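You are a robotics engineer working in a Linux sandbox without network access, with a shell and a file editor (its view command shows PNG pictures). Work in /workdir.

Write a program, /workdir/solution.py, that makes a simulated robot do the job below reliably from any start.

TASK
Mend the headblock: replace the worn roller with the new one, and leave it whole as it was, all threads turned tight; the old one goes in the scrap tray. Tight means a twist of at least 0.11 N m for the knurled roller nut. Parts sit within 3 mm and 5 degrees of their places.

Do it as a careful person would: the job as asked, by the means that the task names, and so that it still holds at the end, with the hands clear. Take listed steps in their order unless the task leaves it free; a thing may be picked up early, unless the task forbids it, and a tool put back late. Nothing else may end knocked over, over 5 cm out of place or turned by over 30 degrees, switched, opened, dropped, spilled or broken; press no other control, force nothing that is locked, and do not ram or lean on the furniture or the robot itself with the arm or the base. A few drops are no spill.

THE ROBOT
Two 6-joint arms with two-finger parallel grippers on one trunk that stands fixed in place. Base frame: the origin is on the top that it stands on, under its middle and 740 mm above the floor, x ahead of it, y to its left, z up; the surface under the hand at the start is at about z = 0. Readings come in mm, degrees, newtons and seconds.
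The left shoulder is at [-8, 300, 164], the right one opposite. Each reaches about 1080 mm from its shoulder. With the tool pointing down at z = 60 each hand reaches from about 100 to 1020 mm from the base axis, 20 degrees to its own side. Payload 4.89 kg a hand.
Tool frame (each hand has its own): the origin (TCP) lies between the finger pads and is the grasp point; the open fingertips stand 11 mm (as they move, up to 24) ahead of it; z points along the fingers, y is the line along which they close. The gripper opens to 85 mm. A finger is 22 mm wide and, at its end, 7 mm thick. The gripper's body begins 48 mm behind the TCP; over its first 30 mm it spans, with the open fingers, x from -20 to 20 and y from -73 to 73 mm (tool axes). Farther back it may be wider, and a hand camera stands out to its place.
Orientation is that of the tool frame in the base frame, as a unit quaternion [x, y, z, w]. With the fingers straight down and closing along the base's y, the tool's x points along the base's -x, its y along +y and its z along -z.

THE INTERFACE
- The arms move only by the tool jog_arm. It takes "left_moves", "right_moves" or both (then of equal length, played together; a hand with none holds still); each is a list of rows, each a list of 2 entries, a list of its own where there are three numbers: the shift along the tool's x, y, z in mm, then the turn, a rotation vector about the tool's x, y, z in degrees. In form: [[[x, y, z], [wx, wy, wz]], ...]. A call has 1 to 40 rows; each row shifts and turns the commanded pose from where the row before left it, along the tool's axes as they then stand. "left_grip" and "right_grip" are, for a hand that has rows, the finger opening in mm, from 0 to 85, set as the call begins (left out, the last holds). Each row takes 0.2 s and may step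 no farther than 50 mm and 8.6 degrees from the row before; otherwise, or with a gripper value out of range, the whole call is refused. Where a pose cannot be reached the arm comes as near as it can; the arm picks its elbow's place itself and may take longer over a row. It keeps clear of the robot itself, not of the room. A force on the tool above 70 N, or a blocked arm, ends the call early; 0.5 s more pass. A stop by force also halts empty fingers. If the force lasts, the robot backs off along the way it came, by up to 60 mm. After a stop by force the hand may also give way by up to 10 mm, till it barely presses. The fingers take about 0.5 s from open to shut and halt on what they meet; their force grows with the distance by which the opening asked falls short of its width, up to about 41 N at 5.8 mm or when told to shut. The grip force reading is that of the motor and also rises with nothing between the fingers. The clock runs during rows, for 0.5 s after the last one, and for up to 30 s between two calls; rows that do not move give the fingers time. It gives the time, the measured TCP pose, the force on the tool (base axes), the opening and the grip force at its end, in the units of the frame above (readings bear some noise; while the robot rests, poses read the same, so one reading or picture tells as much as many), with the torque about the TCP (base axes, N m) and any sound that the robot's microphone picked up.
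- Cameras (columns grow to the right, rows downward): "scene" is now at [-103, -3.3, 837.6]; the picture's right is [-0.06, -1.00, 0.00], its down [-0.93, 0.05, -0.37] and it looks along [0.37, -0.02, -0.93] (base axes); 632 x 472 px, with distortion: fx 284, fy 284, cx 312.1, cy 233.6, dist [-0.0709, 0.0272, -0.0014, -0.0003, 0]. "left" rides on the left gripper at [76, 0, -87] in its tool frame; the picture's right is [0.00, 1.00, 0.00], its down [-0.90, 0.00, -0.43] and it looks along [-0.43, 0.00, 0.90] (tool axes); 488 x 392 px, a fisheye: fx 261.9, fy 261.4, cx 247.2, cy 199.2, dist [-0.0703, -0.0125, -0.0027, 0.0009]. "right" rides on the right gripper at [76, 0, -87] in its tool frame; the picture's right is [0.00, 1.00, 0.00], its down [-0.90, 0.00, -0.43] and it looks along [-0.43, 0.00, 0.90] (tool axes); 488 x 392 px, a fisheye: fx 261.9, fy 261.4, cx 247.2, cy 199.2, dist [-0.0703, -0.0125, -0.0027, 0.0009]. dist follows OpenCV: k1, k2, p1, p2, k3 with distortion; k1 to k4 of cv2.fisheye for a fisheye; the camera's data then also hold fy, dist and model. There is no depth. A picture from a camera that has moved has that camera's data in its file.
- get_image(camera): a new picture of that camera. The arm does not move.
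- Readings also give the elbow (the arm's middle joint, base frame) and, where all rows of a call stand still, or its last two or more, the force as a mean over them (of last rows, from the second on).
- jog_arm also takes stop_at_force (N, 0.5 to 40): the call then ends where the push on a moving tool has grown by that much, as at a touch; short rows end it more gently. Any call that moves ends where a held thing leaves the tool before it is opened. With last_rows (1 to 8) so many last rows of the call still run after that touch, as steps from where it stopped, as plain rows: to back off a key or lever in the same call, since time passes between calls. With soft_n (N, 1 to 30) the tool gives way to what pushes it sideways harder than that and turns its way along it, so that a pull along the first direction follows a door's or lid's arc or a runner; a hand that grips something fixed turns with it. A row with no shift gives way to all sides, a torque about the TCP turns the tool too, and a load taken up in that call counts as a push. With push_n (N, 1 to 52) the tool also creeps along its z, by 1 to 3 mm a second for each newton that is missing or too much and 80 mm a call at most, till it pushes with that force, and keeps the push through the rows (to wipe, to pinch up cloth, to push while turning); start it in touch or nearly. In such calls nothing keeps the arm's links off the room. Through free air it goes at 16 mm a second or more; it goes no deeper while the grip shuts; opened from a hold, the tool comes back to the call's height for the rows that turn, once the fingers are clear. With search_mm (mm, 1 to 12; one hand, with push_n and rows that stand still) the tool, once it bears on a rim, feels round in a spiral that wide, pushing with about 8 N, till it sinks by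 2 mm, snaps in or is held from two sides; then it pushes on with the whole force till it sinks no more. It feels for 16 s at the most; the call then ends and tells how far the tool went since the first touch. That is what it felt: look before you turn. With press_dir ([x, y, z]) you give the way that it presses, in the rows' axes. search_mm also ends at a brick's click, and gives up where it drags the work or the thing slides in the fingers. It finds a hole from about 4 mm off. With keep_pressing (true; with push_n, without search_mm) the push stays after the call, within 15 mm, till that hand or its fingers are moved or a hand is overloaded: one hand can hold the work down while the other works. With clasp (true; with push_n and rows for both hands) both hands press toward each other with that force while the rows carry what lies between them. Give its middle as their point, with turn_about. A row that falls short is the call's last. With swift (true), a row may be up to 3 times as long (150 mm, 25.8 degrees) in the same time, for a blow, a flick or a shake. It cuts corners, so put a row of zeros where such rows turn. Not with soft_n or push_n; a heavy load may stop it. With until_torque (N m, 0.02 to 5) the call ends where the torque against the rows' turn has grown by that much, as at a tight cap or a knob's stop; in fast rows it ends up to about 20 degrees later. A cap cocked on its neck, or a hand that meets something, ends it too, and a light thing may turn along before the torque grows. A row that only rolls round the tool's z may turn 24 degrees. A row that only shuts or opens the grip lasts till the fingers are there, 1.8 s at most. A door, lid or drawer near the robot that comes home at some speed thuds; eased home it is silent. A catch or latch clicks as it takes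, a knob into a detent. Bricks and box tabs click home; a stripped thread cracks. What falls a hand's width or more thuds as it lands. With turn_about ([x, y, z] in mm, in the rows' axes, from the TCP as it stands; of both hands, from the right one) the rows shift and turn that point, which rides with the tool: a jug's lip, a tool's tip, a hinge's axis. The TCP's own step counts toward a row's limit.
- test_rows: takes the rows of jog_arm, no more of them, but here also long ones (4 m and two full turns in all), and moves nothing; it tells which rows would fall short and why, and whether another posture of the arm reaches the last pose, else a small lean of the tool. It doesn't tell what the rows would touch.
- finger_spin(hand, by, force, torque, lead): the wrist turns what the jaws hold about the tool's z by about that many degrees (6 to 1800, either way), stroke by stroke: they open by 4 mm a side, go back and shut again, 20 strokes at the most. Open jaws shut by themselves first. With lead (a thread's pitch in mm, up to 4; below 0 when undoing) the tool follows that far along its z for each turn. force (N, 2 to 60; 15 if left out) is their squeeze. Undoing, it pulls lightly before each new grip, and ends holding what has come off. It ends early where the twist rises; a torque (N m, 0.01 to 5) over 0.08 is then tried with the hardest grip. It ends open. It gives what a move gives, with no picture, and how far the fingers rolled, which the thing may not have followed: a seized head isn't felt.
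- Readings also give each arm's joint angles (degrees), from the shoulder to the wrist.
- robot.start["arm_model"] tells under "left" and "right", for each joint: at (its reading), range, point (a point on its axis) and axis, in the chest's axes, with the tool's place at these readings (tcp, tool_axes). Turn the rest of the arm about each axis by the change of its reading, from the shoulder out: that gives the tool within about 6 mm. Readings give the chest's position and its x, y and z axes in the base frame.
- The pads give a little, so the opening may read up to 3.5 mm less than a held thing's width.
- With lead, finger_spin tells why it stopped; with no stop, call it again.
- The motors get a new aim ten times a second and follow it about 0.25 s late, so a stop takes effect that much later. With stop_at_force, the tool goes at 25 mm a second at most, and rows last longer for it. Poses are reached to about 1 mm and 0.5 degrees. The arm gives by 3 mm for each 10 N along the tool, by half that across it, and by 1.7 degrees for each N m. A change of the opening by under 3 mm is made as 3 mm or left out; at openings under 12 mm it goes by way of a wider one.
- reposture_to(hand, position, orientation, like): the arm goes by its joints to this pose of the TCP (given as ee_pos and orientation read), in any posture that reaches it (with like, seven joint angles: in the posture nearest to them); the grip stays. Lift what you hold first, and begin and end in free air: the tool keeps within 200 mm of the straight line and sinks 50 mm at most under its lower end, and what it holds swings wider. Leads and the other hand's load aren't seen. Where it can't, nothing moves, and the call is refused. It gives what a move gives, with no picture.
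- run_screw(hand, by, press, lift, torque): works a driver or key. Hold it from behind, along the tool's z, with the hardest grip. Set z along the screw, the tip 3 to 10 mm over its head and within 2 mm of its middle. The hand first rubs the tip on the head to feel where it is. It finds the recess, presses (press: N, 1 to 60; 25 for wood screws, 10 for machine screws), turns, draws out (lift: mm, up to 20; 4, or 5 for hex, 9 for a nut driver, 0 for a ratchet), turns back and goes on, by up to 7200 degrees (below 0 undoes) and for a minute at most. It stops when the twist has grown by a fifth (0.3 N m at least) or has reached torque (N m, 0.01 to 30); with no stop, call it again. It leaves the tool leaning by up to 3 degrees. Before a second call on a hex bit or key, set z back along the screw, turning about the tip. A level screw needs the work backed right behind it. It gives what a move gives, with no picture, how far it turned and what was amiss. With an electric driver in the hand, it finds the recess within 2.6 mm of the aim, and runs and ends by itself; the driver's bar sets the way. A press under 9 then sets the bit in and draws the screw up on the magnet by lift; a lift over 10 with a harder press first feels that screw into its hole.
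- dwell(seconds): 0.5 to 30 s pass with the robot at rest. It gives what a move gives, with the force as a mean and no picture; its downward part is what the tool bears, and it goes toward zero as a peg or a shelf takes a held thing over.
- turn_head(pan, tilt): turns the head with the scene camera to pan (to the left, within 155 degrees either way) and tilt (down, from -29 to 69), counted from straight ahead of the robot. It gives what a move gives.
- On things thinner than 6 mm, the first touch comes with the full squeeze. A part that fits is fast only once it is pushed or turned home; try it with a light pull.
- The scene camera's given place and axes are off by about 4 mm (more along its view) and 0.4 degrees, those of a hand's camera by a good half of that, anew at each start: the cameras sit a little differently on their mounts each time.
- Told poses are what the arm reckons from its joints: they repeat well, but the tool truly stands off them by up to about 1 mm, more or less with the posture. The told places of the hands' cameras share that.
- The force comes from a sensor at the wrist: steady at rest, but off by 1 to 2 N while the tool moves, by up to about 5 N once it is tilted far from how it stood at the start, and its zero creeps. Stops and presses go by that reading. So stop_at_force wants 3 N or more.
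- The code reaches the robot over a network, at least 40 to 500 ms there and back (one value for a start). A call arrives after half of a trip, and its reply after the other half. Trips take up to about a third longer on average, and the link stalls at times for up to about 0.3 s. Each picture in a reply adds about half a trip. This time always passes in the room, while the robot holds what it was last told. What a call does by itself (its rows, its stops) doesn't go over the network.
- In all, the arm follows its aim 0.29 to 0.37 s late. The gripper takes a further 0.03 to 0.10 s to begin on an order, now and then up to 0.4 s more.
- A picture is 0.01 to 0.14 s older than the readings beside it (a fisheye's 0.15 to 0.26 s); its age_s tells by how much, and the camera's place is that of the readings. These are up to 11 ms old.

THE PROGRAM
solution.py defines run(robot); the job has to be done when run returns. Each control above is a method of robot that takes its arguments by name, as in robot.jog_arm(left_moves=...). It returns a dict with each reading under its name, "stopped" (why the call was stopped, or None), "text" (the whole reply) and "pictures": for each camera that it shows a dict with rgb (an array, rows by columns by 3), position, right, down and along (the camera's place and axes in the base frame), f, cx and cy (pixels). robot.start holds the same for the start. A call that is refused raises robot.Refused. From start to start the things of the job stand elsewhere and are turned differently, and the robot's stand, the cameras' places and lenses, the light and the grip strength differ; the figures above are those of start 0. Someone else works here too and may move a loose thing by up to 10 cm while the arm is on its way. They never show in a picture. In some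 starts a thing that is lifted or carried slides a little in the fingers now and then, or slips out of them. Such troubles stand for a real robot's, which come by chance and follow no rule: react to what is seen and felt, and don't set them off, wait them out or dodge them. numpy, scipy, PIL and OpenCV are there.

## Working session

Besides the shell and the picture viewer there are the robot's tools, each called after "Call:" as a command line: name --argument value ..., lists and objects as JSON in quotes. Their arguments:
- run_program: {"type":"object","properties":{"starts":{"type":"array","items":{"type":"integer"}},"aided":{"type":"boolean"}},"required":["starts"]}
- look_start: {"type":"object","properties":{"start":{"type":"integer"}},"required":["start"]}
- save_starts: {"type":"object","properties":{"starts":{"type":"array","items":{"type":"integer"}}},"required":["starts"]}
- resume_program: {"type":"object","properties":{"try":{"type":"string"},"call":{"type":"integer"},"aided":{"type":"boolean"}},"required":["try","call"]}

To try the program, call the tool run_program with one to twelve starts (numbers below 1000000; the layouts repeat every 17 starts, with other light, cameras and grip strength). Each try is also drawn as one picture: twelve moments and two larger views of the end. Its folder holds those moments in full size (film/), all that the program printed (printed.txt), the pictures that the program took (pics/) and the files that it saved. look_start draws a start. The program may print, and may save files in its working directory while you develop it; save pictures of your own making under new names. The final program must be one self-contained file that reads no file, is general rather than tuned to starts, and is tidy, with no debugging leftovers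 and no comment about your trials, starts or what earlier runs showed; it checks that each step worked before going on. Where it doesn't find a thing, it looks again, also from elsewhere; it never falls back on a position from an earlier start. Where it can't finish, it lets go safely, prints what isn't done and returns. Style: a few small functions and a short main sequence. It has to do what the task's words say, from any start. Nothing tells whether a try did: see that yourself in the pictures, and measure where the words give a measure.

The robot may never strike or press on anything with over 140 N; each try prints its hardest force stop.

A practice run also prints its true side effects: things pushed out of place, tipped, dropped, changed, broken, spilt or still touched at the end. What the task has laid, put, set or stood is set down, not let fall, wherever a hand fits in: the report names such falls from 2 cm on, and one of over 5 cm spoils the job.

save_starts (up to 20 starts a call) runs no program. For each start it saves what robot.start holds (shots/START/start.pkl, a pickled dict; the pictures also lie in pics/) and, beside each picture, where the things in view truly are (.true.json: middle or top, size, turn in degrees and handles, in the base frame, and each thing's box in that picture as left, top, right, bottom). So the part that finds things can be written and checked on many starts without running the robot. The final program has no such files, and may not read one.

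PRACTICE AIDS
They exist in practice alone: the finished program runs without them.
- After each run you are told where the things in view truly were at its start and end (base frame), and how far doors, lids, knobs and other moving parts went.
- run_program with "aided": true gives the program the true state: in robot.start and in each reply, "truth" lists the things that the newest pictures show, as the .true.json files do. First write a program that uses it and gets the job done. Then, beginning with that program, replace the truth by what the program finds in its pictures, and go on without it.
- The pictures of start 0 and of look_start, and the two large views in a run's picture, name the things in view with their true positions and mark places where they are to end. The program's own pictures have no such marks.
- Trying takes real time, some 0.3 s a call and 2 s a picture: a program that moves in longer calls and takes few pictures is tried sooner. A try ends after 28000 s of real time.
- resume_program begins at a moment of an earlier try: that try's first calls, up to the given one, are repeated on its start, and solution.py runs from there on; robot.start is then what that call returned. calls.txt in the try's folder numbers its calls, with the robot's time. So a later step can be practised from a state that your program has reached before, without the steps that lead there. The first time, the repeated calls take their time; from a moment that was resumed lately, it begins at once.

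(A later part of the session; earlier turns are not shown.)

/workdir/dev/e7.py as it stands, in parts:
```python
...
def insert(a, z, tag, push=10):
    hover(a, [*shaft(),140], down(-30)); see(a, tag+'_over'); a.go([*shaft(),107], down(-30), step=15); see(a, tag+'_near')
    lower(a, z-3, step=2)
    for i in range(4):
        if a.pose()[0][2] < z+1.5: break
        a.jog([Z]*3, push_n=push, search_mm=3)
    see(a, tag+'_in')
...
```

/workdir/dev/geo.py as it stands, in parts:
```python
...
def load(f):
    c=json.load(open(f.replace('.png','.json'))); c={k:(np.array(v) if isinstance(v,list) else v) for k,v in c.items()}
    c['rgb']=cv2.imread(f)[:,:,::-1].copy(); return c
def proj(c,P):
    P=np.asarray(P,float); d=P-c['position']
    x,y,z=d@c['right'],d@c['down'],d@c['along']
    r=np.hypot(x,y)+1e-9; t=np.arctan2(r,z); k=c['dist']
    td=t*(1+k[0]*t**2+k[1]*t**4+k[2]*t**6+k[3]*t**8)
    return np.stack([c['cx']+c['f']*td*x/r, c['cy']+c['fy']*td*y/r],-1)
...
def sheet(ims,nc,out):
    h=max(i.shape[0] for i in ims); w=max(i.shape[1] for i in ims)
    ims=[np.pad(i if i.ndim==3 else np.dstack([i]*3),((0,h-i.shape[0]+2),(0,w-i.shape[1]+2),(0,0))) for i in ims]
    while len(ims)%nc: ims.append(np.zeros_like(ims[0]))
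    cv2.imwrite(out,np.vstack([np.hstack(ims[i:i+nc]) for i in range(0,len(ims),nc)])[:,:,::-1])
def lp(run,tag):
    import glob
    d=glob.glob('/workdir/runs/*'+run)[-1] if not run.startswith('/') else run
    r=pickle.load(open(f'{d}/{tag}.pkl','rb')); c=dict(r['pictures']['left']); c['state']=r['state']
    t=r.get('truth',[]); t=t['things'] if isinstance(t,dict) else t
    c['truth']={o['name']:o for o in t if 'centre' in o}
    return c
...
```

View /workdir/v/a.png

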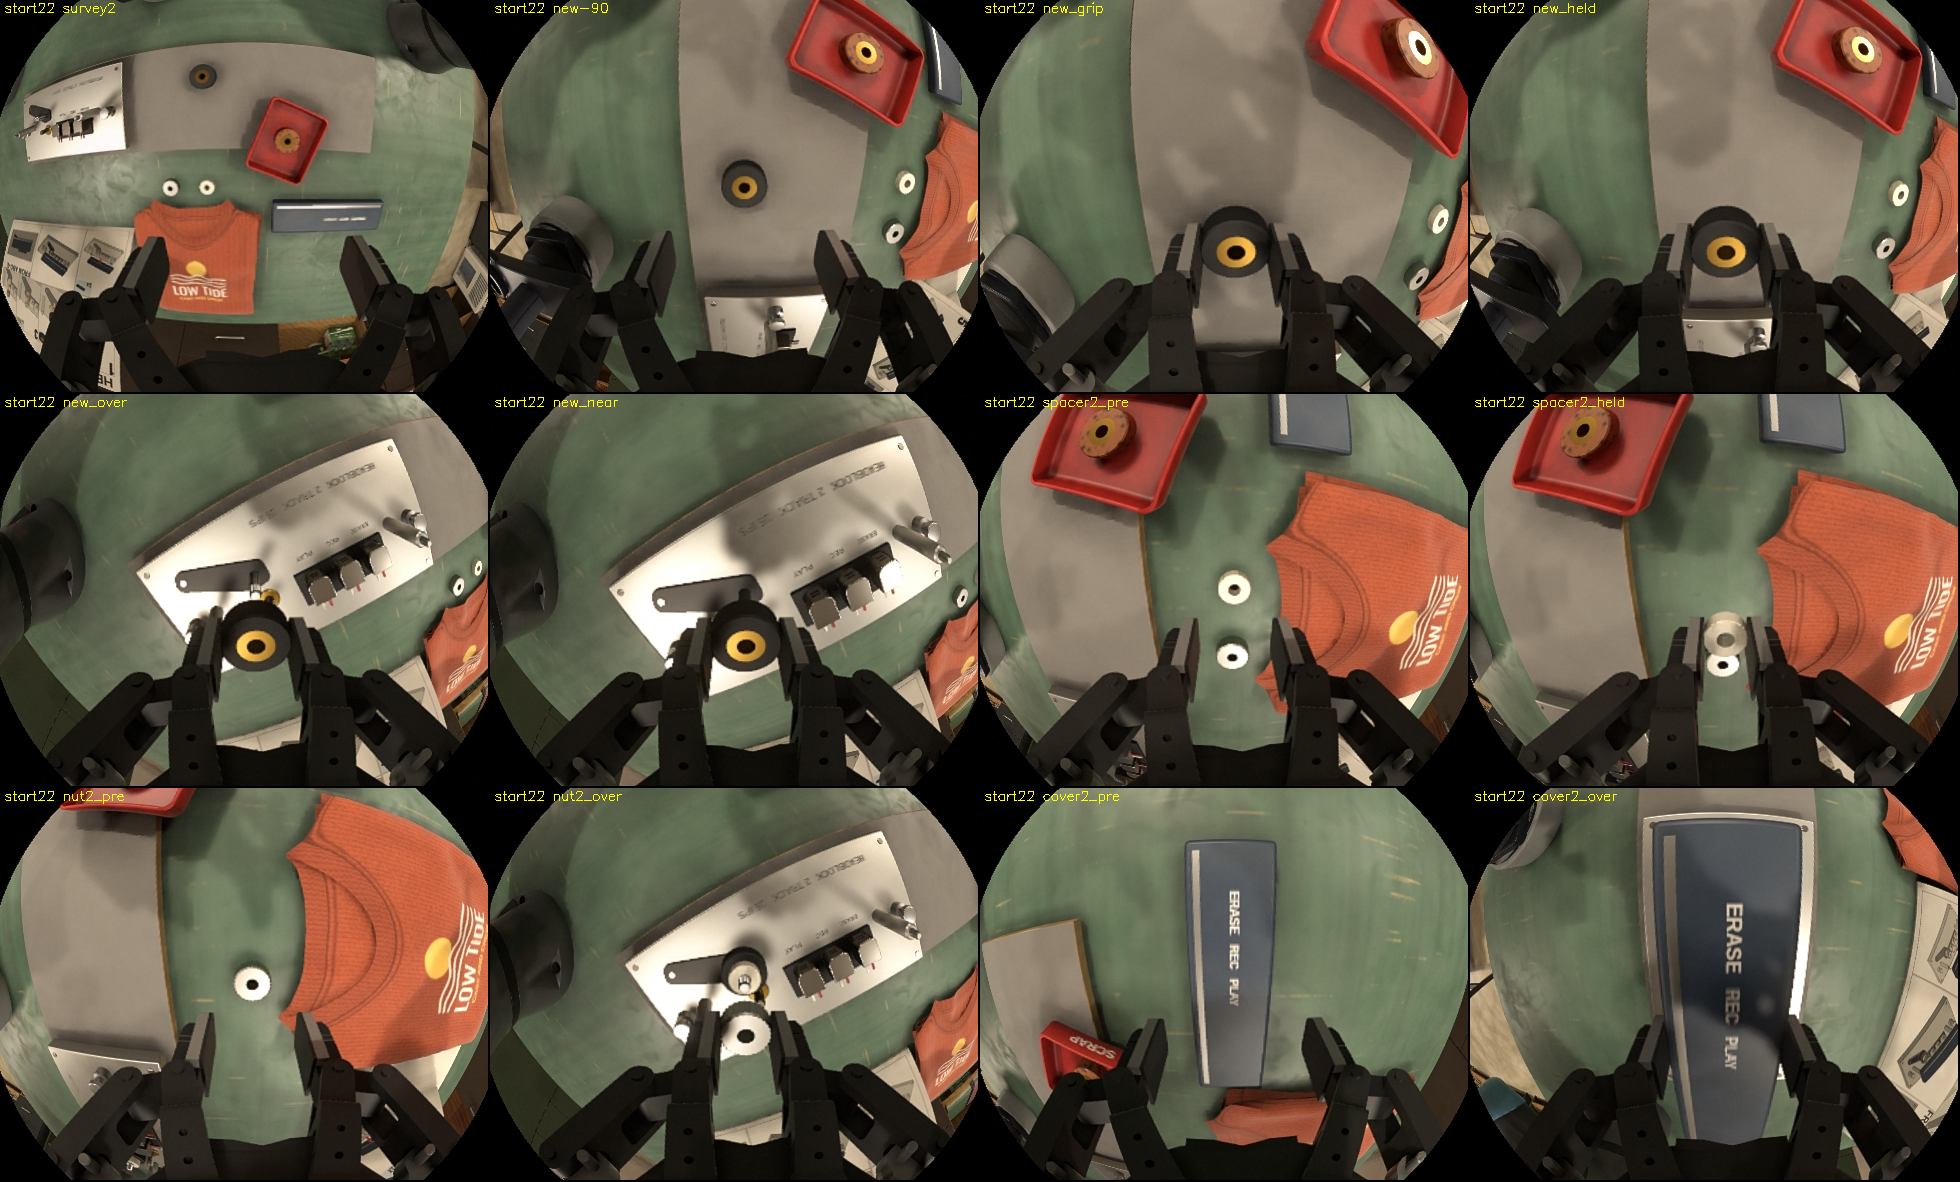

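View /workdir/v/b.png

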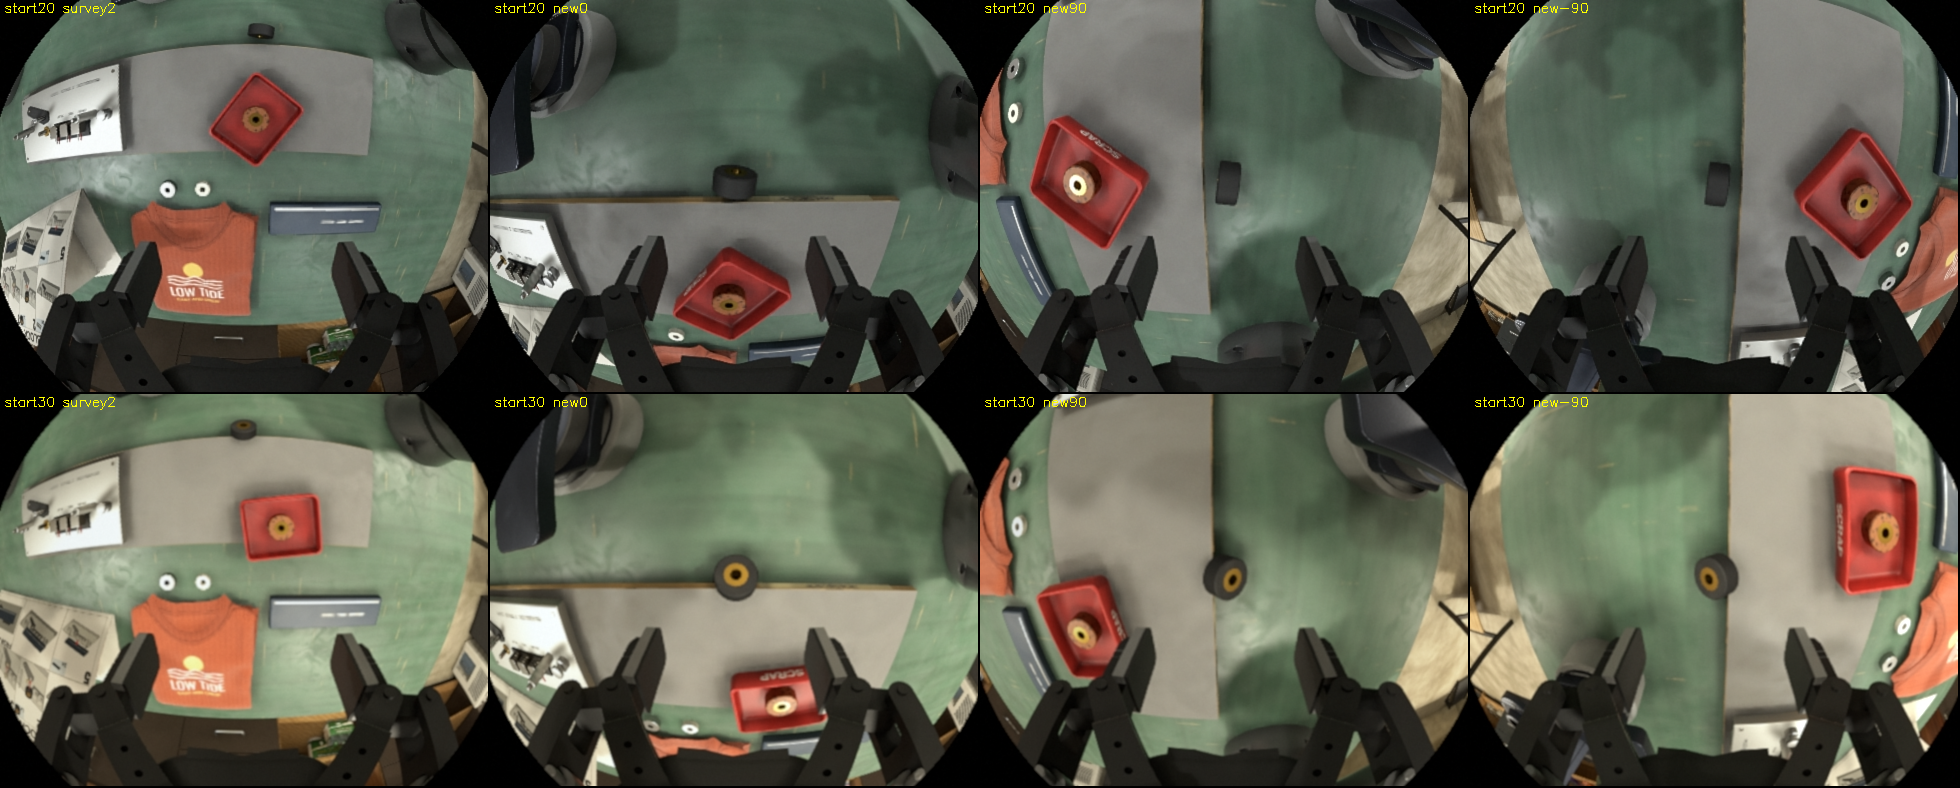

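```bash
cd /workdir; cat > dev/core.py <<'E'
import cv2
import numpy as np
from scipy.optimize import least_squares
from scipy.spatial.transform import Rotation


def turn(vector):
    """Rotation matrix of a rotation vector in degrees."""
    return cv2.Rodrigues(np.radians(np.asarray(vector, float)))[0]


def tip_ahead(opening):
    """How far the fingertips stand ahead of the TCP."""
    return float(np.interp(opening, [26, 34, 54, 70, 85], [24, 23.3, 20.6, 16.5, 11]))


def line(corners, z, step=5.0):
    """Short segments along a level polyline."""
    segments = []
    for a, b in zip(corners, corners[1:]):
        count = max(1, round(np.hypot(*np.subtract(b, a)) / step))
        points = np.linspace([*a, z], [*b, z], count + 1)
        segments += zip(points, points[1:])
    return np.array(segments)


def box(x0, x1, y0, y1, z, corner=4.0):
    """Segments along the straight parts of a level rectangle."""
    sides = [[(x, y0 + corner), (x, y1 - corner)] for x in (x0, x1)]
    sides += [[(x0 + corner, y), (x1 - corner, y)] for y in (y0, y1)]
    return np.concatenate([line(side, z) for side in sides])


def arc(radius, z, middle=0.0, half=np.pi, step=2.5):
    """Segments along a level circle, within half of the direction middle."""
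    angles = middle + np.linspace(-half, half, max(2, round(2 * half * radius / step) + 1))
    points = np.c_[radius * np.cos(angles), radius * np.sin(angles), np.full_like(angles, z)]
    return np.stack([points[:-1], points[1:]], 1)


def sample(image, uv):
    flat = np.asarray(uv, np.float32).reshape(-1, uv.shape[-2], 2)
    return cv2.remap(image, flat, None, cv2.INTER_LINEAR).reshape(uv.shape[:-1] + image.shape[2:])


def tensor(lab, blur):
    """Colour structure tensor (xx, xy, yy) of an image."""
    smooth = cv2.GaussianBlur(lab, (0, 0), blur)
    gx, gy = (cv2.Sobel(smooth, -1, *order, scale=0.125) for order in ((1, 0), (0, 1)))
    return np.dstack([(gx * gx).sum(2), (gx * gy).sum(2), (gy * gy).sum(2)])


class View:
    """A picture of the hand camera, with the means to look things up in it."""

    def __init__(self, picture, tool, opening, mount):
        self.picture, self.tool, self.opening, self.mount = picture, tool, opening, mount
        self.rgb = np.asarray(picture["rgb"], np.float32) / 255
        self.lab = cv2.cvtColor(self.rgb, cv2.COLOR_RGB2Lab)
        self.tensor = tensor(self.lab, 0.7)
        self.axes = np.array([picture[k] for k in ("right", "down", "along")], float).T
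        self.eye = np.array(picture["position"], float)

    def project(self, points, mount=None):
        mount, c = self.mount if mount is None else mount, self.picture
        q = (points - self.eye - self.axes @ mount[:3]) @ (self.axes @ turn(mount[3:]))
        r = np.hypot(q[..., 0], q[..., 1]) + 1e-9
        t = np.minimum(np.arctan2(r, q[..., 2]), 1.5)
        bent = t * np.polyval([*c["dist"][::-1], 1], t * t) / r
        return q[..., :2] * bent[..., None] * [c["f"], c["fy"]] + [c["cx"], c["cy"]]

    def shows(self, points):
        """Which points lie in the picture and are not hidden by the gripper."""
        uv, (rows, columns) = self.project(points), self.lab.shape[:2]
        inside = ((uv > 3) & (uv < [columns - 4, rows - 4])).all(-1)
        ray = points - self.eye
        inside &= ray @ self.axes[:, 2] > np.cos(np.radians(60)) * np.linalg.norm(ray, axis=-1)
        eye, ray = (self.eye - self.tool[0]) @ self.tool[1], ray @ self.tool[1]
        front, back = (eye + ray * np.minimum((eye[0] - x) / np.maximum(-ray[..., :1], 1e-3), 1) for x in (13, -13))
        at_fingers = (front[..., 0] < 13.1) & (front[..., 2] < tip_ahead(self.opening) + 3)
        return inside & ~(at_fingers & ((abs(back[..., 1]) > self.opening / 2 - 1.5) | (back[..., 2] < -30)))

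    def match(self, segments, reach):
        """For each segment: the nearest edge that runs its way, its normal and how clear it is."""
        ends = self.project(segments)
        normal = (ends[:, 1] - ends[:, 0])[:, ::-1] * [1, -1]
        normal /= np.linalg.norm(normal, axis=1, keepdims=True) + 1e-9
        middle, offsets = self.project(segments.mean(1)), np.arange(-np.ceil(reach) - 1, np.ceil(reach) + 1.5)
        xx, xy, yy = np.moveaxis(sample(self.tensor, middle[:, None] + offsets[:, None] * normal[:, None]), 2, 0)
        u, v = normal[:, :1], normal[:, 1:]
        across = np.maximum(xx * u * u + 2 * xy * u * v + yy * v * v, 0)
        strength = np.sqrt(across)
        before, peak, after = strength[:, :-2], strength[:, 1:-1], strength[:, 2:]
        offset = offsets[1:-1] + 0.5 * (after - before) / np.maximum(2 * peak - before - after, 1e-6)
        clear = (across / (xx + yy + 2.0))[:, 1:-1] ** 3 * ((peak >= before) & (peak > after))
        best = np.arange(len(middle)), np.argmax(clear * peak ** 0.3 * np.exp(-(offset / reach) ** 2), 1)
        return middle + np.clip(offset[best], -9, 9)[:, None] * normal, normal, clear[best]


def moved(pose, change):
    return pose[0] + change[:3], turn(change[3:6]) @ pose[1]


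def fit(views, outline, pose, slack, mount_slack=(0,) * 6, reaches=(4, 3, 2, 1.5)):
    """Pull a pose onto the edges in the views. Returns the pose, the share of edges found and the mount."""
    slack = np.r_[slack, mount_slack].astype(float)
    free, change = slack > 0, np.zeros(12)

    def misses(values):
        change[free] = values
        place, axes = moved(pose, change)
        return [((view.project(points @ axes.T + place, view.mount + change[6:]) - target) * normal).sum(1)
                for view, points, target, normal, _ in matches]

    def residuals(values):
        miss = np.concatenate(misses(values))
        return np.r_[miss * np.sqrt(clear / (0.25 + (miss / reach) ** 2)), values / slack[free]]

    mount = views[0].mount
    for reach in reaches:
        place, axes = moved(pose, change)
        matches = []
        for view in views:
            segments = outline((view.eye - place) @ axes)
            segments = segments[view.shows(segments.mean(1) @ axes.T + place)]
            if len(segments):
                matches.append((view, segments.mean(1), *view.match(segments @ axes.T + place, reach, view.mount + change[6:])))
        if not matches:
            return pose, 0.0, mount
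        clear = np.concatenate([m[4] for m in matches])
        miss = np.concatenate(misses(least_squares(residuals, change[free], x_scale=slack[free], ftol=1e-4).x))
    return moved(pose, change), float(np.mean(clear * np.exp(-0.5 * miss ** 2))), mount + change[6:]
E
sed -i 's/def match(self, segments, reach):/def match(self, segments, reach, mount):/; s/ends = self.project(segments)$/ends = self.project(segments, mount)/; s/self.project(segments.mean(1)), np.arange/self.project(segments.mean(1), mount), np.arange/' dev/core.py
cat > dev/tv.py <<'E'
import sys; sys.path.insert(0,'/workdir/dev')
from geo import lp, sheet
import numpy as np, cv2, pickle
from scipy.spatial.transform import Rotation as Rot
def mk(S, run, tag, mount=np.zeros(6)):
    c=lp(run,tag); s=c['state']
    v=S.View(c,(np.array(s['left_ee_pos']),Rot.from_quat(s['left_orientation']).as_matrix()),s['left_grip_width'],mount); v.truth=c['truth']; v.tag=run[-2:]+tag
    return v
def draw(v, segs, s=2, im=None, col=(255,0,255)):
    if im is None: im=cv2.resize(v.picture['rgb'],None,fx=s,fy=s,interpolation=cv2.INTER_CUBIC).copy()
    m=segs.mean(1); ok=v.shows(m); uv=(v.project(m)+.5)*s-.5
    for p,o in zip(uv,ok): cv2.circle(im,(int(round(p[0])),int(round(p[1]))),0 if s<3 else 1,col if o else (0,200,255),-1)
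    return im
E
cat > dev/t1.py <<'E'
from tv import *
import core as S
from core import *
CLOSED=np.concatenate([box(-65,65,-125,125,33.5),box(-29,25,-95,95,102,6),line([(-26,-88),(-26,88)],103),line([(-22,-88),(-22,88)],103)])
mounts={}; ims=[]
for r in (17,19,20,21,22,30):
    run='008_start%d'%r
    vs=[mk(S,run,t) for t in ('cal90','cal0','cal-90')]
    T=np.r_[vs[0].truth['headblock']['centre'][:2],0.]
    pose,q,m=fit(vs,lambda e:CLOSED,(T,np.eye(3)),(10,10,0,0,0,5),(2.5,2.5,2.5,.3,.3,.3),(6,4,3,2,1.5,1.5))
    print(r,(pose[0]-T).round(2),Rot.from_matrix(pose[1]).as_rotvec(degrees=True).round(2),round(q,2),m.round(2)); mounts[r]=m
    for v in vs:
        v.mount=m
        if r==19: ims.append(draw(v,CLOSED@pose[1].T+pose[0])[:700,150:830])
pickle.dump(mounts,open('/workdir/dev/mounts.pkl','wb'))
sheet(ims,3,'/workdir/v/a.png')
E
cd dev; time python3 t1.py
```

```text
17 [-1.52 -0.28  0.  ] [0.   0.   0.27] 0.51 [ 1.57 -5.88 -3.16 -1.36 -0.8  -0.41]
19 [-0.9   0.08  0.  ] [0.   0.   0.19] 0.55 [-0.43 -4.46  2.02 -1.05 -0.03 -0.01]
20 [ 1.3  -1.63  0.  ] [ 0.    0.   -0.07] 0.52 [ 0.3   2.8  -0.78  0.74  0.04 -0.02]
21 [ 1.73 -0.63  0.  ] [0.   0.   0.15] 0.53 [ 0.52  2.41 -2.24  0.65  0.17  0.06]
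22 [-0.93  1.2   0.  ] [0.   0.   0.29] 0.52 [ 0.42 -4.11 -0.14 -1.19 -0.74 -0.35]
30 [1.71 0.81 0.  ] [ 0.    0.   -0.11] 0.54 [ 1.56  3.22 -0.02  0.5   0.01 -0.03]
real	0m1.378s
user	0m1.333s
sys	0m0.147s
```

View /workdir/v/a.png

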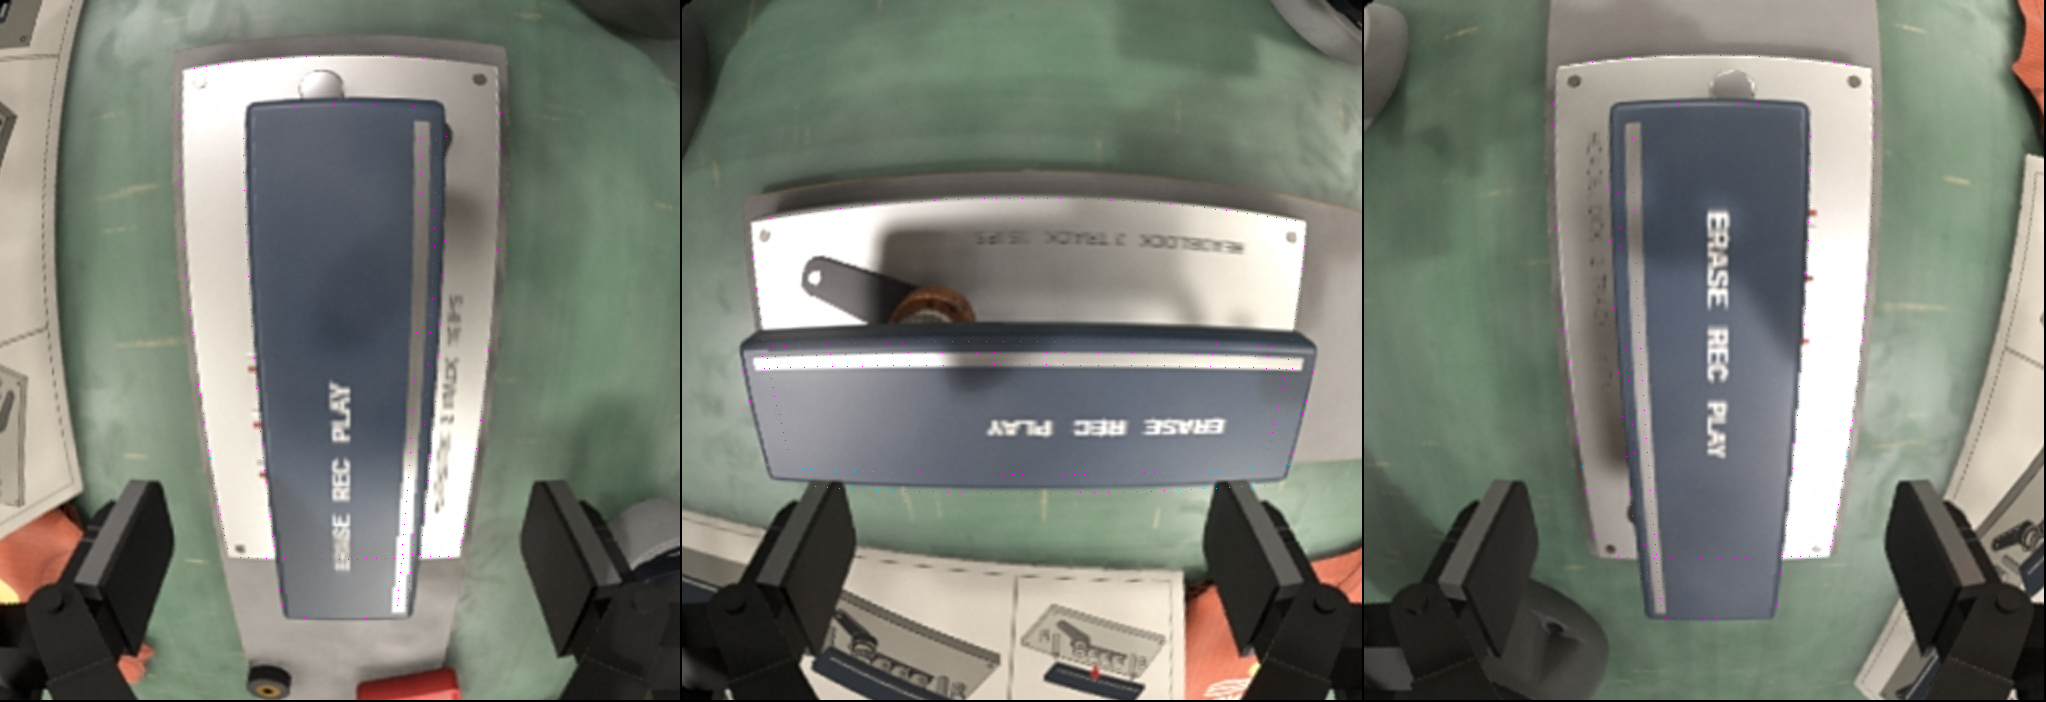

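```bash
cd /workdir/dev; cat > t2.py <<'E'
from tv import *
import core as S
from core import *
mounts=pickle.load(open('mounts.pkl','rb'))
PL=box(-65,65,-125,125,33.5)
def orth(v,pose,z,x0,x1,y0,y1,res):
    X,Y=np.meshgrid(np.arange(x0,x1,res),np.arange(y0,y1,res),indexing='ij')
    P=np.stack([X,Y,np.full_like(X,z)],-1)@pose[1].T+pose[0]
    return sample(v.rgb,v.project(P)), v.shows(P)
ims=[]
for z,(x0,x1,y0,y1),sel in ((38,(-55,45,-115,85),[(22,'new_near'),(22,'new_over'),(19,'new_near'),(19,'new_over')]),(38,(-55,45,-115,85),[(r,t) for r in (19,22,20,30) for t in ('open90','open-90','survey3')])):
    acc=0;n=1e-6
    for r,t in sel:
        v=mk(S,'008_start%d'%r,t,mounts[r]); T=np.r_[v.truth['headblock']['centre'][:2],0.]
        pose,q,_=fit([v],lambda e:PL,(T,np.eye(3)),(10,10,0,0,0,5))
        o,m=orth(v,pose,z,x0,x1,y0,y1,0.125); acc=acc+o*m[...,None]; n=n+m[...,None]
    im=(acc/n*255).astype(np.uint8).copy()
    for x in range(x0+5,x1,10):
        cv2.putText(im,str(x),(0,(x-x0)*8+4),0,0.45,(255,0,0),1)
        for y in range(y0+5,y1,10): cv2.circle(im,((y-y0)*8,(x-x0)*8),2,(0,120,255),-1)
    for y in range(y0+5,y1,10): cv2.putText(im,str(y),((y-y0)*8-12,12),0,0.45,(255,0,0),1)
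    ims.append(im)
sheet(ims,1,'/workdir/v/a.png')
E
python3 t2.py
```

```text
(no output)
```

View /workdir/v/a.png

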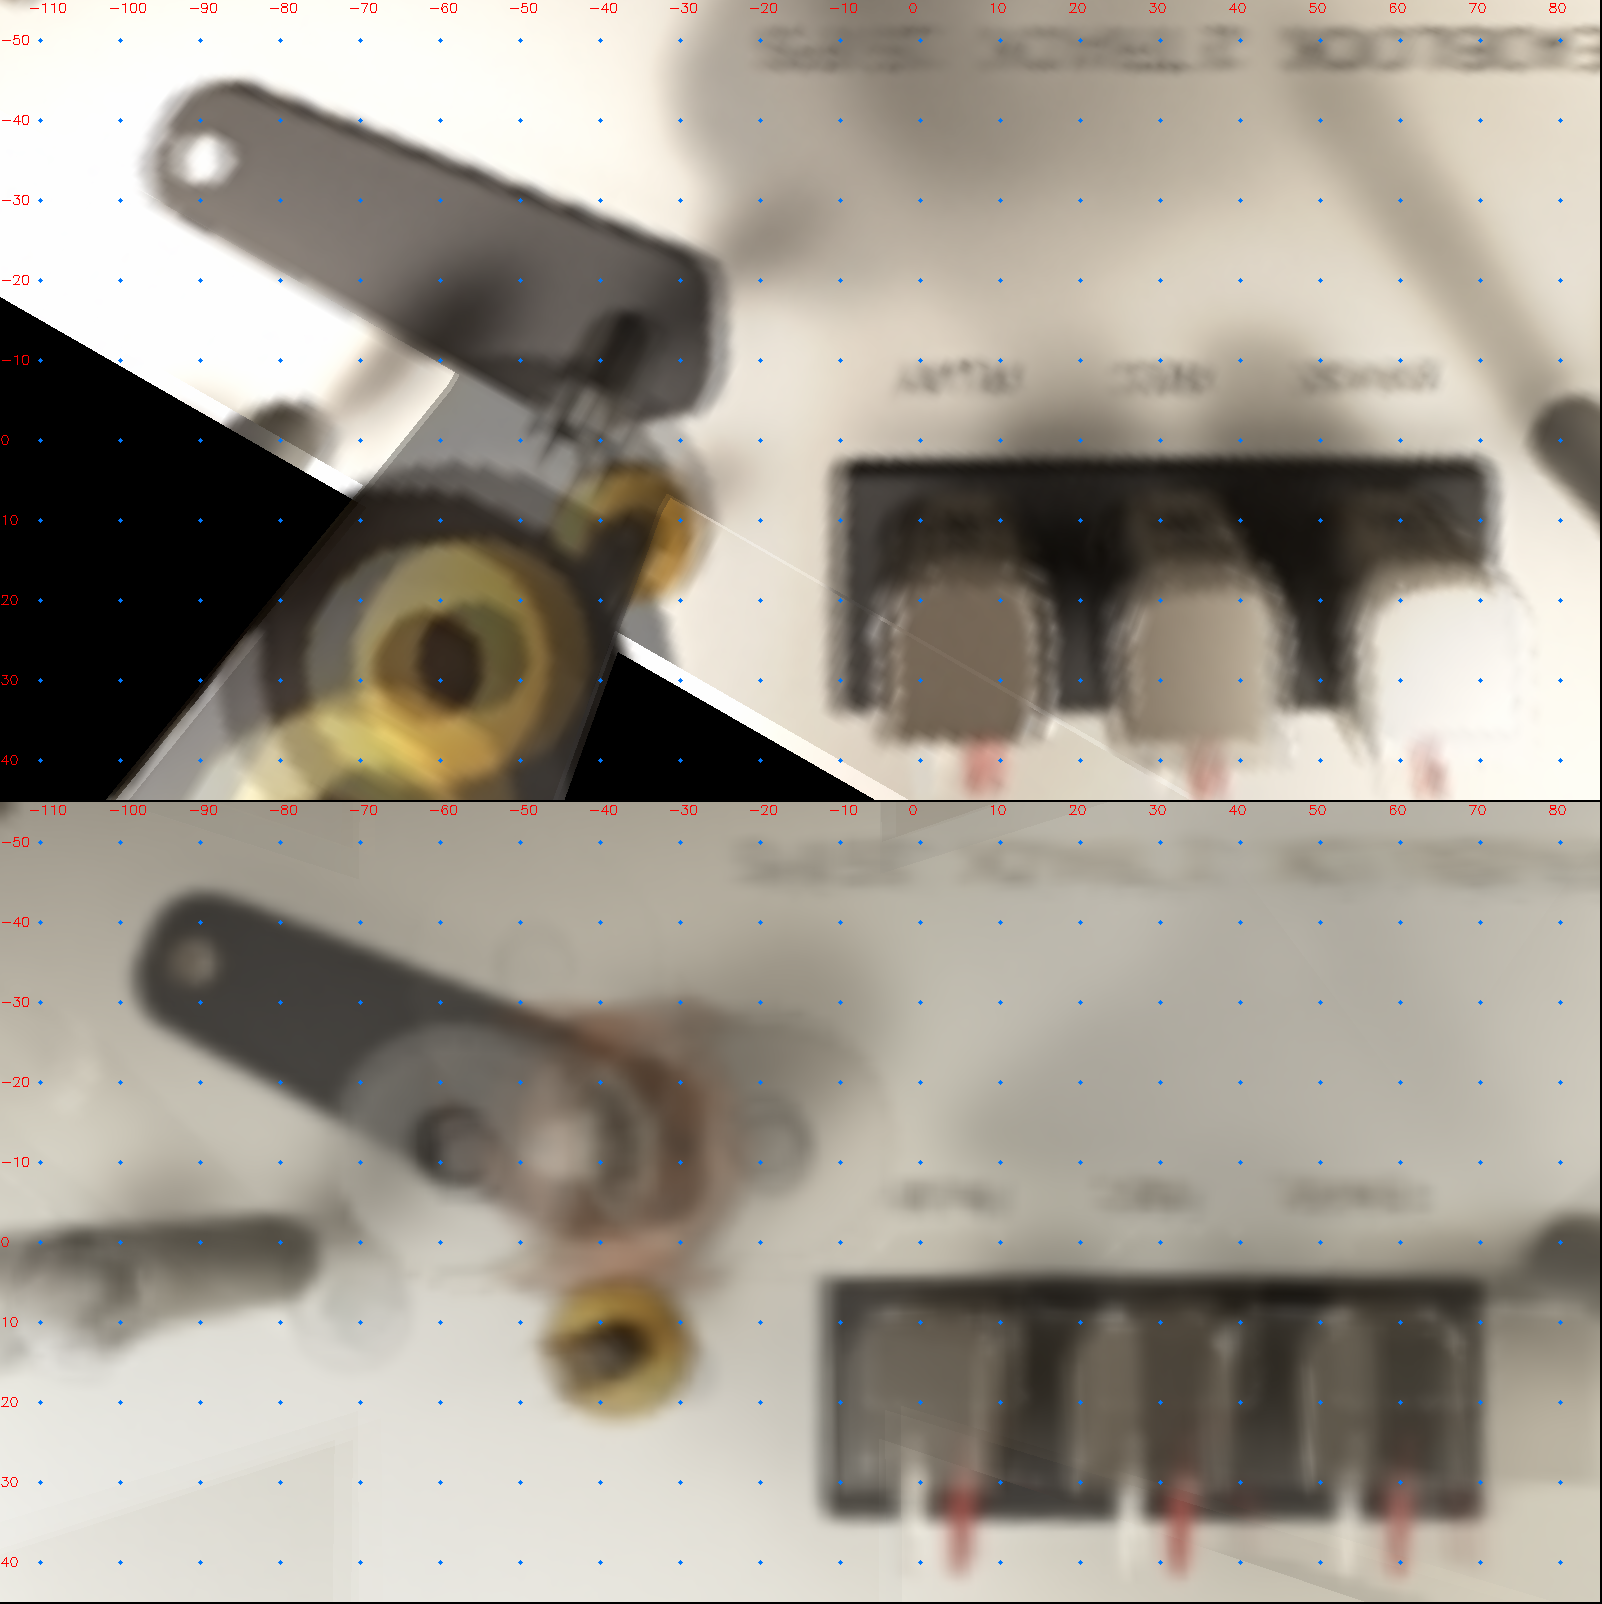

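```bash
cd /workdir/dev; cat > t3.py <<'E'
from tv import *
import core as S
from core import *
def edge(a,b,z,n):
    p=np.linspace([*a,z],[*b,z],n+1); return np.stack([p[:-1],p[1:]],1)
def side(a,b,z0,z1,eye,n):
    d=np.subtract(b,a); out=np.array([d[1],-d[0]])
    return edge(a,b,z0 if (eye[:2]-a)@out>0 else z1,n)
TH=dict(px=65,py=125,pz=33.5, cx0=-29,cx1=25,cy=95,cz=102,cb=87, sa=-26,sb=-22,sz=103,sy=90, a0=-42,a1=-26.5,b0=-25.5,b1=-9,az=38,ab=34, hx0=4,hx1=34,hy0=-12,hy1=71,hz=37,hb=33.5, scx=57,scy=117,scr=3, ae=0)
keys=list(TH)
def model(th,eye,closed):
    t=dict(zip(keys,th)); px,py,pz=t['px'],t['py'],t['pz']; E=[]
    E+=[edge((s*px,-120),(s*px,120),pz,40) for s in(-1,1)]+[edge((-60,s*py),(60,s*py),pz,24) for s in(-1,1)]
    if closed:
        c=[((t['cx1'],-88),(t['cx1'],88),30),((19,t['cy']),(-23,t['cy']),12),((t['cx0'],88),(t['cx0'],-88),30),((-23,-t['cy']),(19,-t['cy']),12)]
        E+=[side(a,b,t['cb'],t['cz'],eye,n) for a,b,n in c]
        E+=[edge((t[k],-86),(t[k],86),t['sz'],30) for k in('sa','sb')]
    else:
        E+=[side((t['a1'],-42),(t['a0'],-84),t['ab'],t['az'],eye,14),side((t['b0'],-91),(t['b1'],-59),t['ab'],t['az'],eye,12)]
        E+=[side((t['hx0'],69),(t['hx0'],-10),t['hb'],t['hz'],eye,24),side((6,t['hy0']),(32,t['hy0']),t['hb'],t['hz'],eye,9),side((t['hx1'],-10),(t['hx1'],69),t['hb'],t['hz'],eye,24),side((32,t['hy1']),(6,t['hy1']),t['hb'],t['hz'],eye,9)]
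    return np.concatenate(E)
runs=(17,19,20,21,22,30); V=[]; G=[]
for i,r in enumerate(runs):
    groups=[(('cal90','cal0','cal-90','survey1','cover_pre'),1),(('open90','open-90','open-30'),0)]
    if r not in(17,21): groups+=[(('spacer_pre',),0),(('worn_pre',),0),(('survey3',),0)]
    if r in(19,22): groups+=[(('new_on',),0),(('nut_on',),0),(('final',),1)]
    for tags,closed in groups:
        for t in tags:
            v=mk(S,'008_start%d'%r,t); v.i=i; v.g=len(G); v.closed=closed; V.append(v)
        G.append((r,tags[0],np.r_[v.truth['headblock']['centre'][:2],0.]))
nt,nm,ng,nv=len(keys),6*len(runs),3*len(G),3*len(V)
x0=np.r_[list(TH.values()),np.zeros(nm+ng+nv)]
sig=np.r_[[0.2 if k in('sz',) else 2 for k in keys],np.tile([2.5,2.5,2.5,.4,.4,.4],len(runs)),np.tile([3,3,2],len(G)),np.tile([.15,.15,.1],len(V))]
def segs(x,k):
    v=V[k]; g=x[nt+nm+3*v.g:][:3]+x[nt+nm+ng+3*k:][:3]; p=G[v.g][2]+[g[0],g[1],0]
    return model(x[:nt],v.eye-G[v.g][2],v.closed)@turn([0,0,g[2]]).T+p, x[nt+6*v.i:][:6]
x=x0.copy()
for reach in (6,4,3,2,1.5,1.5,1.5):
    A=np.diag(1/sig**2); b=-(x-x0)/sig**2; rms=[]
    for k,v in enumerate(V):
        s,m=segs(x,k); ok=v.shows(s.mean(1)); tg,n,c=v.match(s,reach,m); c=c*ok
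        f=lambda y:((lambda s,m:((v.project(s.mean(1),m)-tg)*n).sum(1))(*segs(y,k)))
        r0=f(x); idx=list(range(nt))+list(range(nt+6*v.i,nt+6*v.i+6))+list(range(nt+nm+3*v.g,nt+nm+3*v.g+3))+list(range(nt+nm+ng+3*k,nt+nm+ng+3*k+3))
        J=np.array([(f(x+1e-3*np.eye(len(x))[j])-r0)/1e-3 for j in idx]).T
        w=c/(0.25+(r0/reach)**2)**2*.25; A[np.ix_(idx,idx)]+=J.T@(J*w[:,None]); b[idx]-=J.T@(w*r0); rms.append(np.median(abs(r0[c>.5])))
    x+=np.linalg.solve(A,b)
print({k:round(float(a),1) for k,a in zip(keys,x)}); print('median miss',np.mean(rms).round(3),np.max(rms).round(2))
for i,r in enumerate(runs): print(r,x[nt+6*i:][:6].round(2),' | '.join('%s %s'%(g[1][:6],x[nt+nm+3*j:][:3].round(1)) for j,g in enumerate(G) if g[0]==r))
pickle.dump({r:x[nt+6*i:][:6] for i,r in enumerate(runs)},open('mounts.pkl','wb'))
E
time python3 t3.py; grep -h "spin\|^nut2\|^spacer2\|^new " ../runs/008_start19/printed.txt | cut -c1-150
```

```text
{'px': 64.3, 'py': 124.2, 'pz': 28.2, 'cx0': -28.2, 'cx1': 24.8, 'cy': 94.5, 'cz': 97.2, 'cb': 79.8, 'sa': -27.1, 'sb': -23.0, 'sz': 103.6, 'sy': 90.0, 'a0': -42.1, 'a1': -26.2, 'b0': -25.2, 'b1': -7.8, 'az': 32.0, 'ab': 29.1, 'hx0': 4.4, 'hx1': 33.9, 'hy0': -11.9, 'hy1': 69.7, 'hz': 33.3, 'hb': 29.7, 'scx': 57.0, 'scy': 117.0, 'scr': 3.0, 'ae': 0.0}
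median miss 0.17 0.73
17 [-2.44 -2.41  3.39 -0.26  0.33 -0.8 ] cal90 [-0.  -0.5  0.9] | open90 [-1.  -0.5  0.9]
19 [ 0.05 -2.78  8.9  -0.13 -0.18  0.03] cal90 [-1.  0.  0.] | open90 [-1.1 -0.2  0. ] | spacer [-1.2  0.2 -0.1] | worn_p [-1.6  0.3 -0.1] | survey [-1.7 -0.  -0.2] | new_on [-1.7  0.  -0.1] | nut_on [-0.8 -0.8 -0.3] | final [-0.8 -0.5 -0.2]
20 [ 0.1  -2.94  5.66  0.05  0.11 -0.12] cal90 [ 1.  -1.8  0.1] | open90 [ 1.1 -1.7 -0. ] | spacer [ 1.9 -1.5 -0.2] | worn_p [ 1.7 -1.5 -0.2] | survey [ 1.2 -1.6 -0.2]
21 [ 0.31 -1.33  4.38  0.4   0.21 -0.03] cal90 [ 1.2 -0.8  0.3] | open90 [ 1.7 -1.1  0.2]
22 [-3.59 -1.31  6.3  -0.18  0.35 -0.7 ] cal90 [0.4 1.2 0.8] | open90 [-1.2  1.5  0.7] | spacer [-1.6  2.2  0.6] | worn_p [-1.2  2.   0.6] | survey [-1.3  1.2  0.5] | new_on [-1.1  2.1  0.6] | nut_on [-0.6  1.3  0.4] | final [0.1 0.5 0.5]
30 [ 1.56 -2.27  6.43 -0.1   0.01 -0.05] cal90 [ 1.5  0.5 -0.1] | open90 [ 1.5  0.4 -0.1] | spacer [ 1.9  0.7 -0.3] | worn_p [ 2.1  0.8 -0.4] | survey [ 1.8  1.  -0.4]
spin t 142.8 [202.8, -207.5, 94.7] F [0.1, 0.1, -0.3] w 38.5 0.1 ['fingers rolled: -841.0', 'strokes: 7']
spin t 206.6 [202.4, -207.1, 96.4] F [0.0, 0.4, 0.1] w 38.5 0.1 ['fingers rolled: -720.0', 'strokes: 5']
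spin t 270.1 [202.4, -207.5, 103.8] F [0.2, 0.2, -0.4] w 25.5 31.3 ['fingers rolled: -710.0', 'strokes: 5', 'stopped: it has come off its thread and i
new [274. 105.]
spacer2 [350.  65.]
nut2 [350.  11.]
spin t 509.7 [202.2, -207.8, 94.2] F [-0.2, 0.4, -0.2] w 38.5 0.1 ['fingers rolled: 1080.0', 'strokes: 7']
spin t 573.5 [202.5, -207.7, 90.7] F [-0.2, -0.2, -0.2] w 38.5 0.1 ['fingers rolled: 910.0', 'strokes: 6']
spin t 599.2 [202.4, -207.5, 90.2] F [0.0, -0.2, -0.5] w 38.5 0.1 ['fingers rolled: 127.0', 'strokes: 3', 'stopped: the twist at the wrist rose to the
real	0m6.336s
user	0m6.051s
sys	0m0.493s
```

```bash
cd /workdir/dev; sed -i "s/0.2 if k in('sz',) else 2/0.05 if k in('az',) else 2/; s/sa=-26,sb=-22/sa=-24,sb=-20/" t3.py; cat >> t3.py <<'E'
ims=[]
for k,v in enumerate(V):
    if v.tag in('19cal0','19cal-90','19survey1','22cal0','22open90','22open-30'):
        s,m=segs(x,k); v.mount=m; im=draw(v,s,4); c=(v.project(G[v.g][2]+[-10,-40,70])*4).astype(int)
        ims.append(im[max(0,c[1]-260):c[1]+240,max(0,c[0]-330):c[0]+330])
sheet(ims,3,'/workdir/v/a.png')
E
python3 t3.py
```

```text
{'px': 64.3, 'py': 124.2, 'pz': 34.2, 'cx0': -28.3, 'cx1': 24.8, 'cy': 94.6, 'cz': 102.9, 'cb': 90.0, 'sa': -23.8, 'sb': -19.5, 'sz': 104.3, 'sy': 90.0, 'a0': -42.1, 'a1': -26.2, 'b0': -25.2, 'b1': -7.8, 'az': 38.0, 'ab': 35.0, 'hx0': 4.4, 'hx1': 33.9, 'hy0': -11.9, 'hy1': 69.7, 'hz': 39.2, 'hb': 35.6, 'scx': 57.0, 'scy': 117.0, 'scr': 3.0, 'ae': 0.0}
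median miss 0.154 0.88
17 [-2.53  0.54 -1.93 -0.18  0.34 -0.79] cal90 [-0.2 -0.5  0.9] | open90 [-1.  -0.6  0.9]
19 [ 0.05  0.15  3.66 -0.06 -0.19  0.03] cal90 [-1.2 -0.1  0. ] | open90 [-1.1 -0.3  0. ] | spacer [-1.1  0.1 -0.1] | worn_p [-1.5  0.2 -0.1] | survey [-1.7 -0.1 -0.2] | new_on [-1.6 -0.1 -0.2] | nut_on [-0.7 -0.9 -0.3] | final [-0.9 -0.7 -0.2]
20 [ 0.23 -0.8   0.27 -0.03  0.07 -0.04] cal90 [ 1.  -1.8  0. ] | open90 [ 1.1 -1.7 -0.1] | spacer [ 1.8 -1.5 -0.3] | worn_p [ 1.7 -1.5 -0.2] | survey [ 1.2 -1.5 -0.3]
21 [ 0.73  0.03 -1.14  0.19  0.08  0.24] cal90 [ 1.6 -0.7 -0. ] | open90 [ 1.7 -1.  -0.1]
22 [-3.6   1.71  1.   -0.09  0.3  -0.6 ] cal90 [0.1 1.  0.8] | open90 [-1.1  1.4  0.6] | spacer [-1.4  1.9  0.5] | worn_p [-1.1  1.7  0.4] | survey [-1.3  1.2  0.3] | new_on [-1.   1.8  0.4] | nut_on [-0.5  1.1  0.2] | final [-1.9  0.2  1.7]
30 [ 1.76  0.05  1.09 -0.14 -0.05  0.06] cal90 [ 1.6  0.5 -0.2] | open90 [ 1.6  0.4 -0.2] | spacer [ 1.9  0.6 -0.4] | worn_p [ 2.1  0.8 -0.5] | survey [ 1.8  1.1 -0.5]
```

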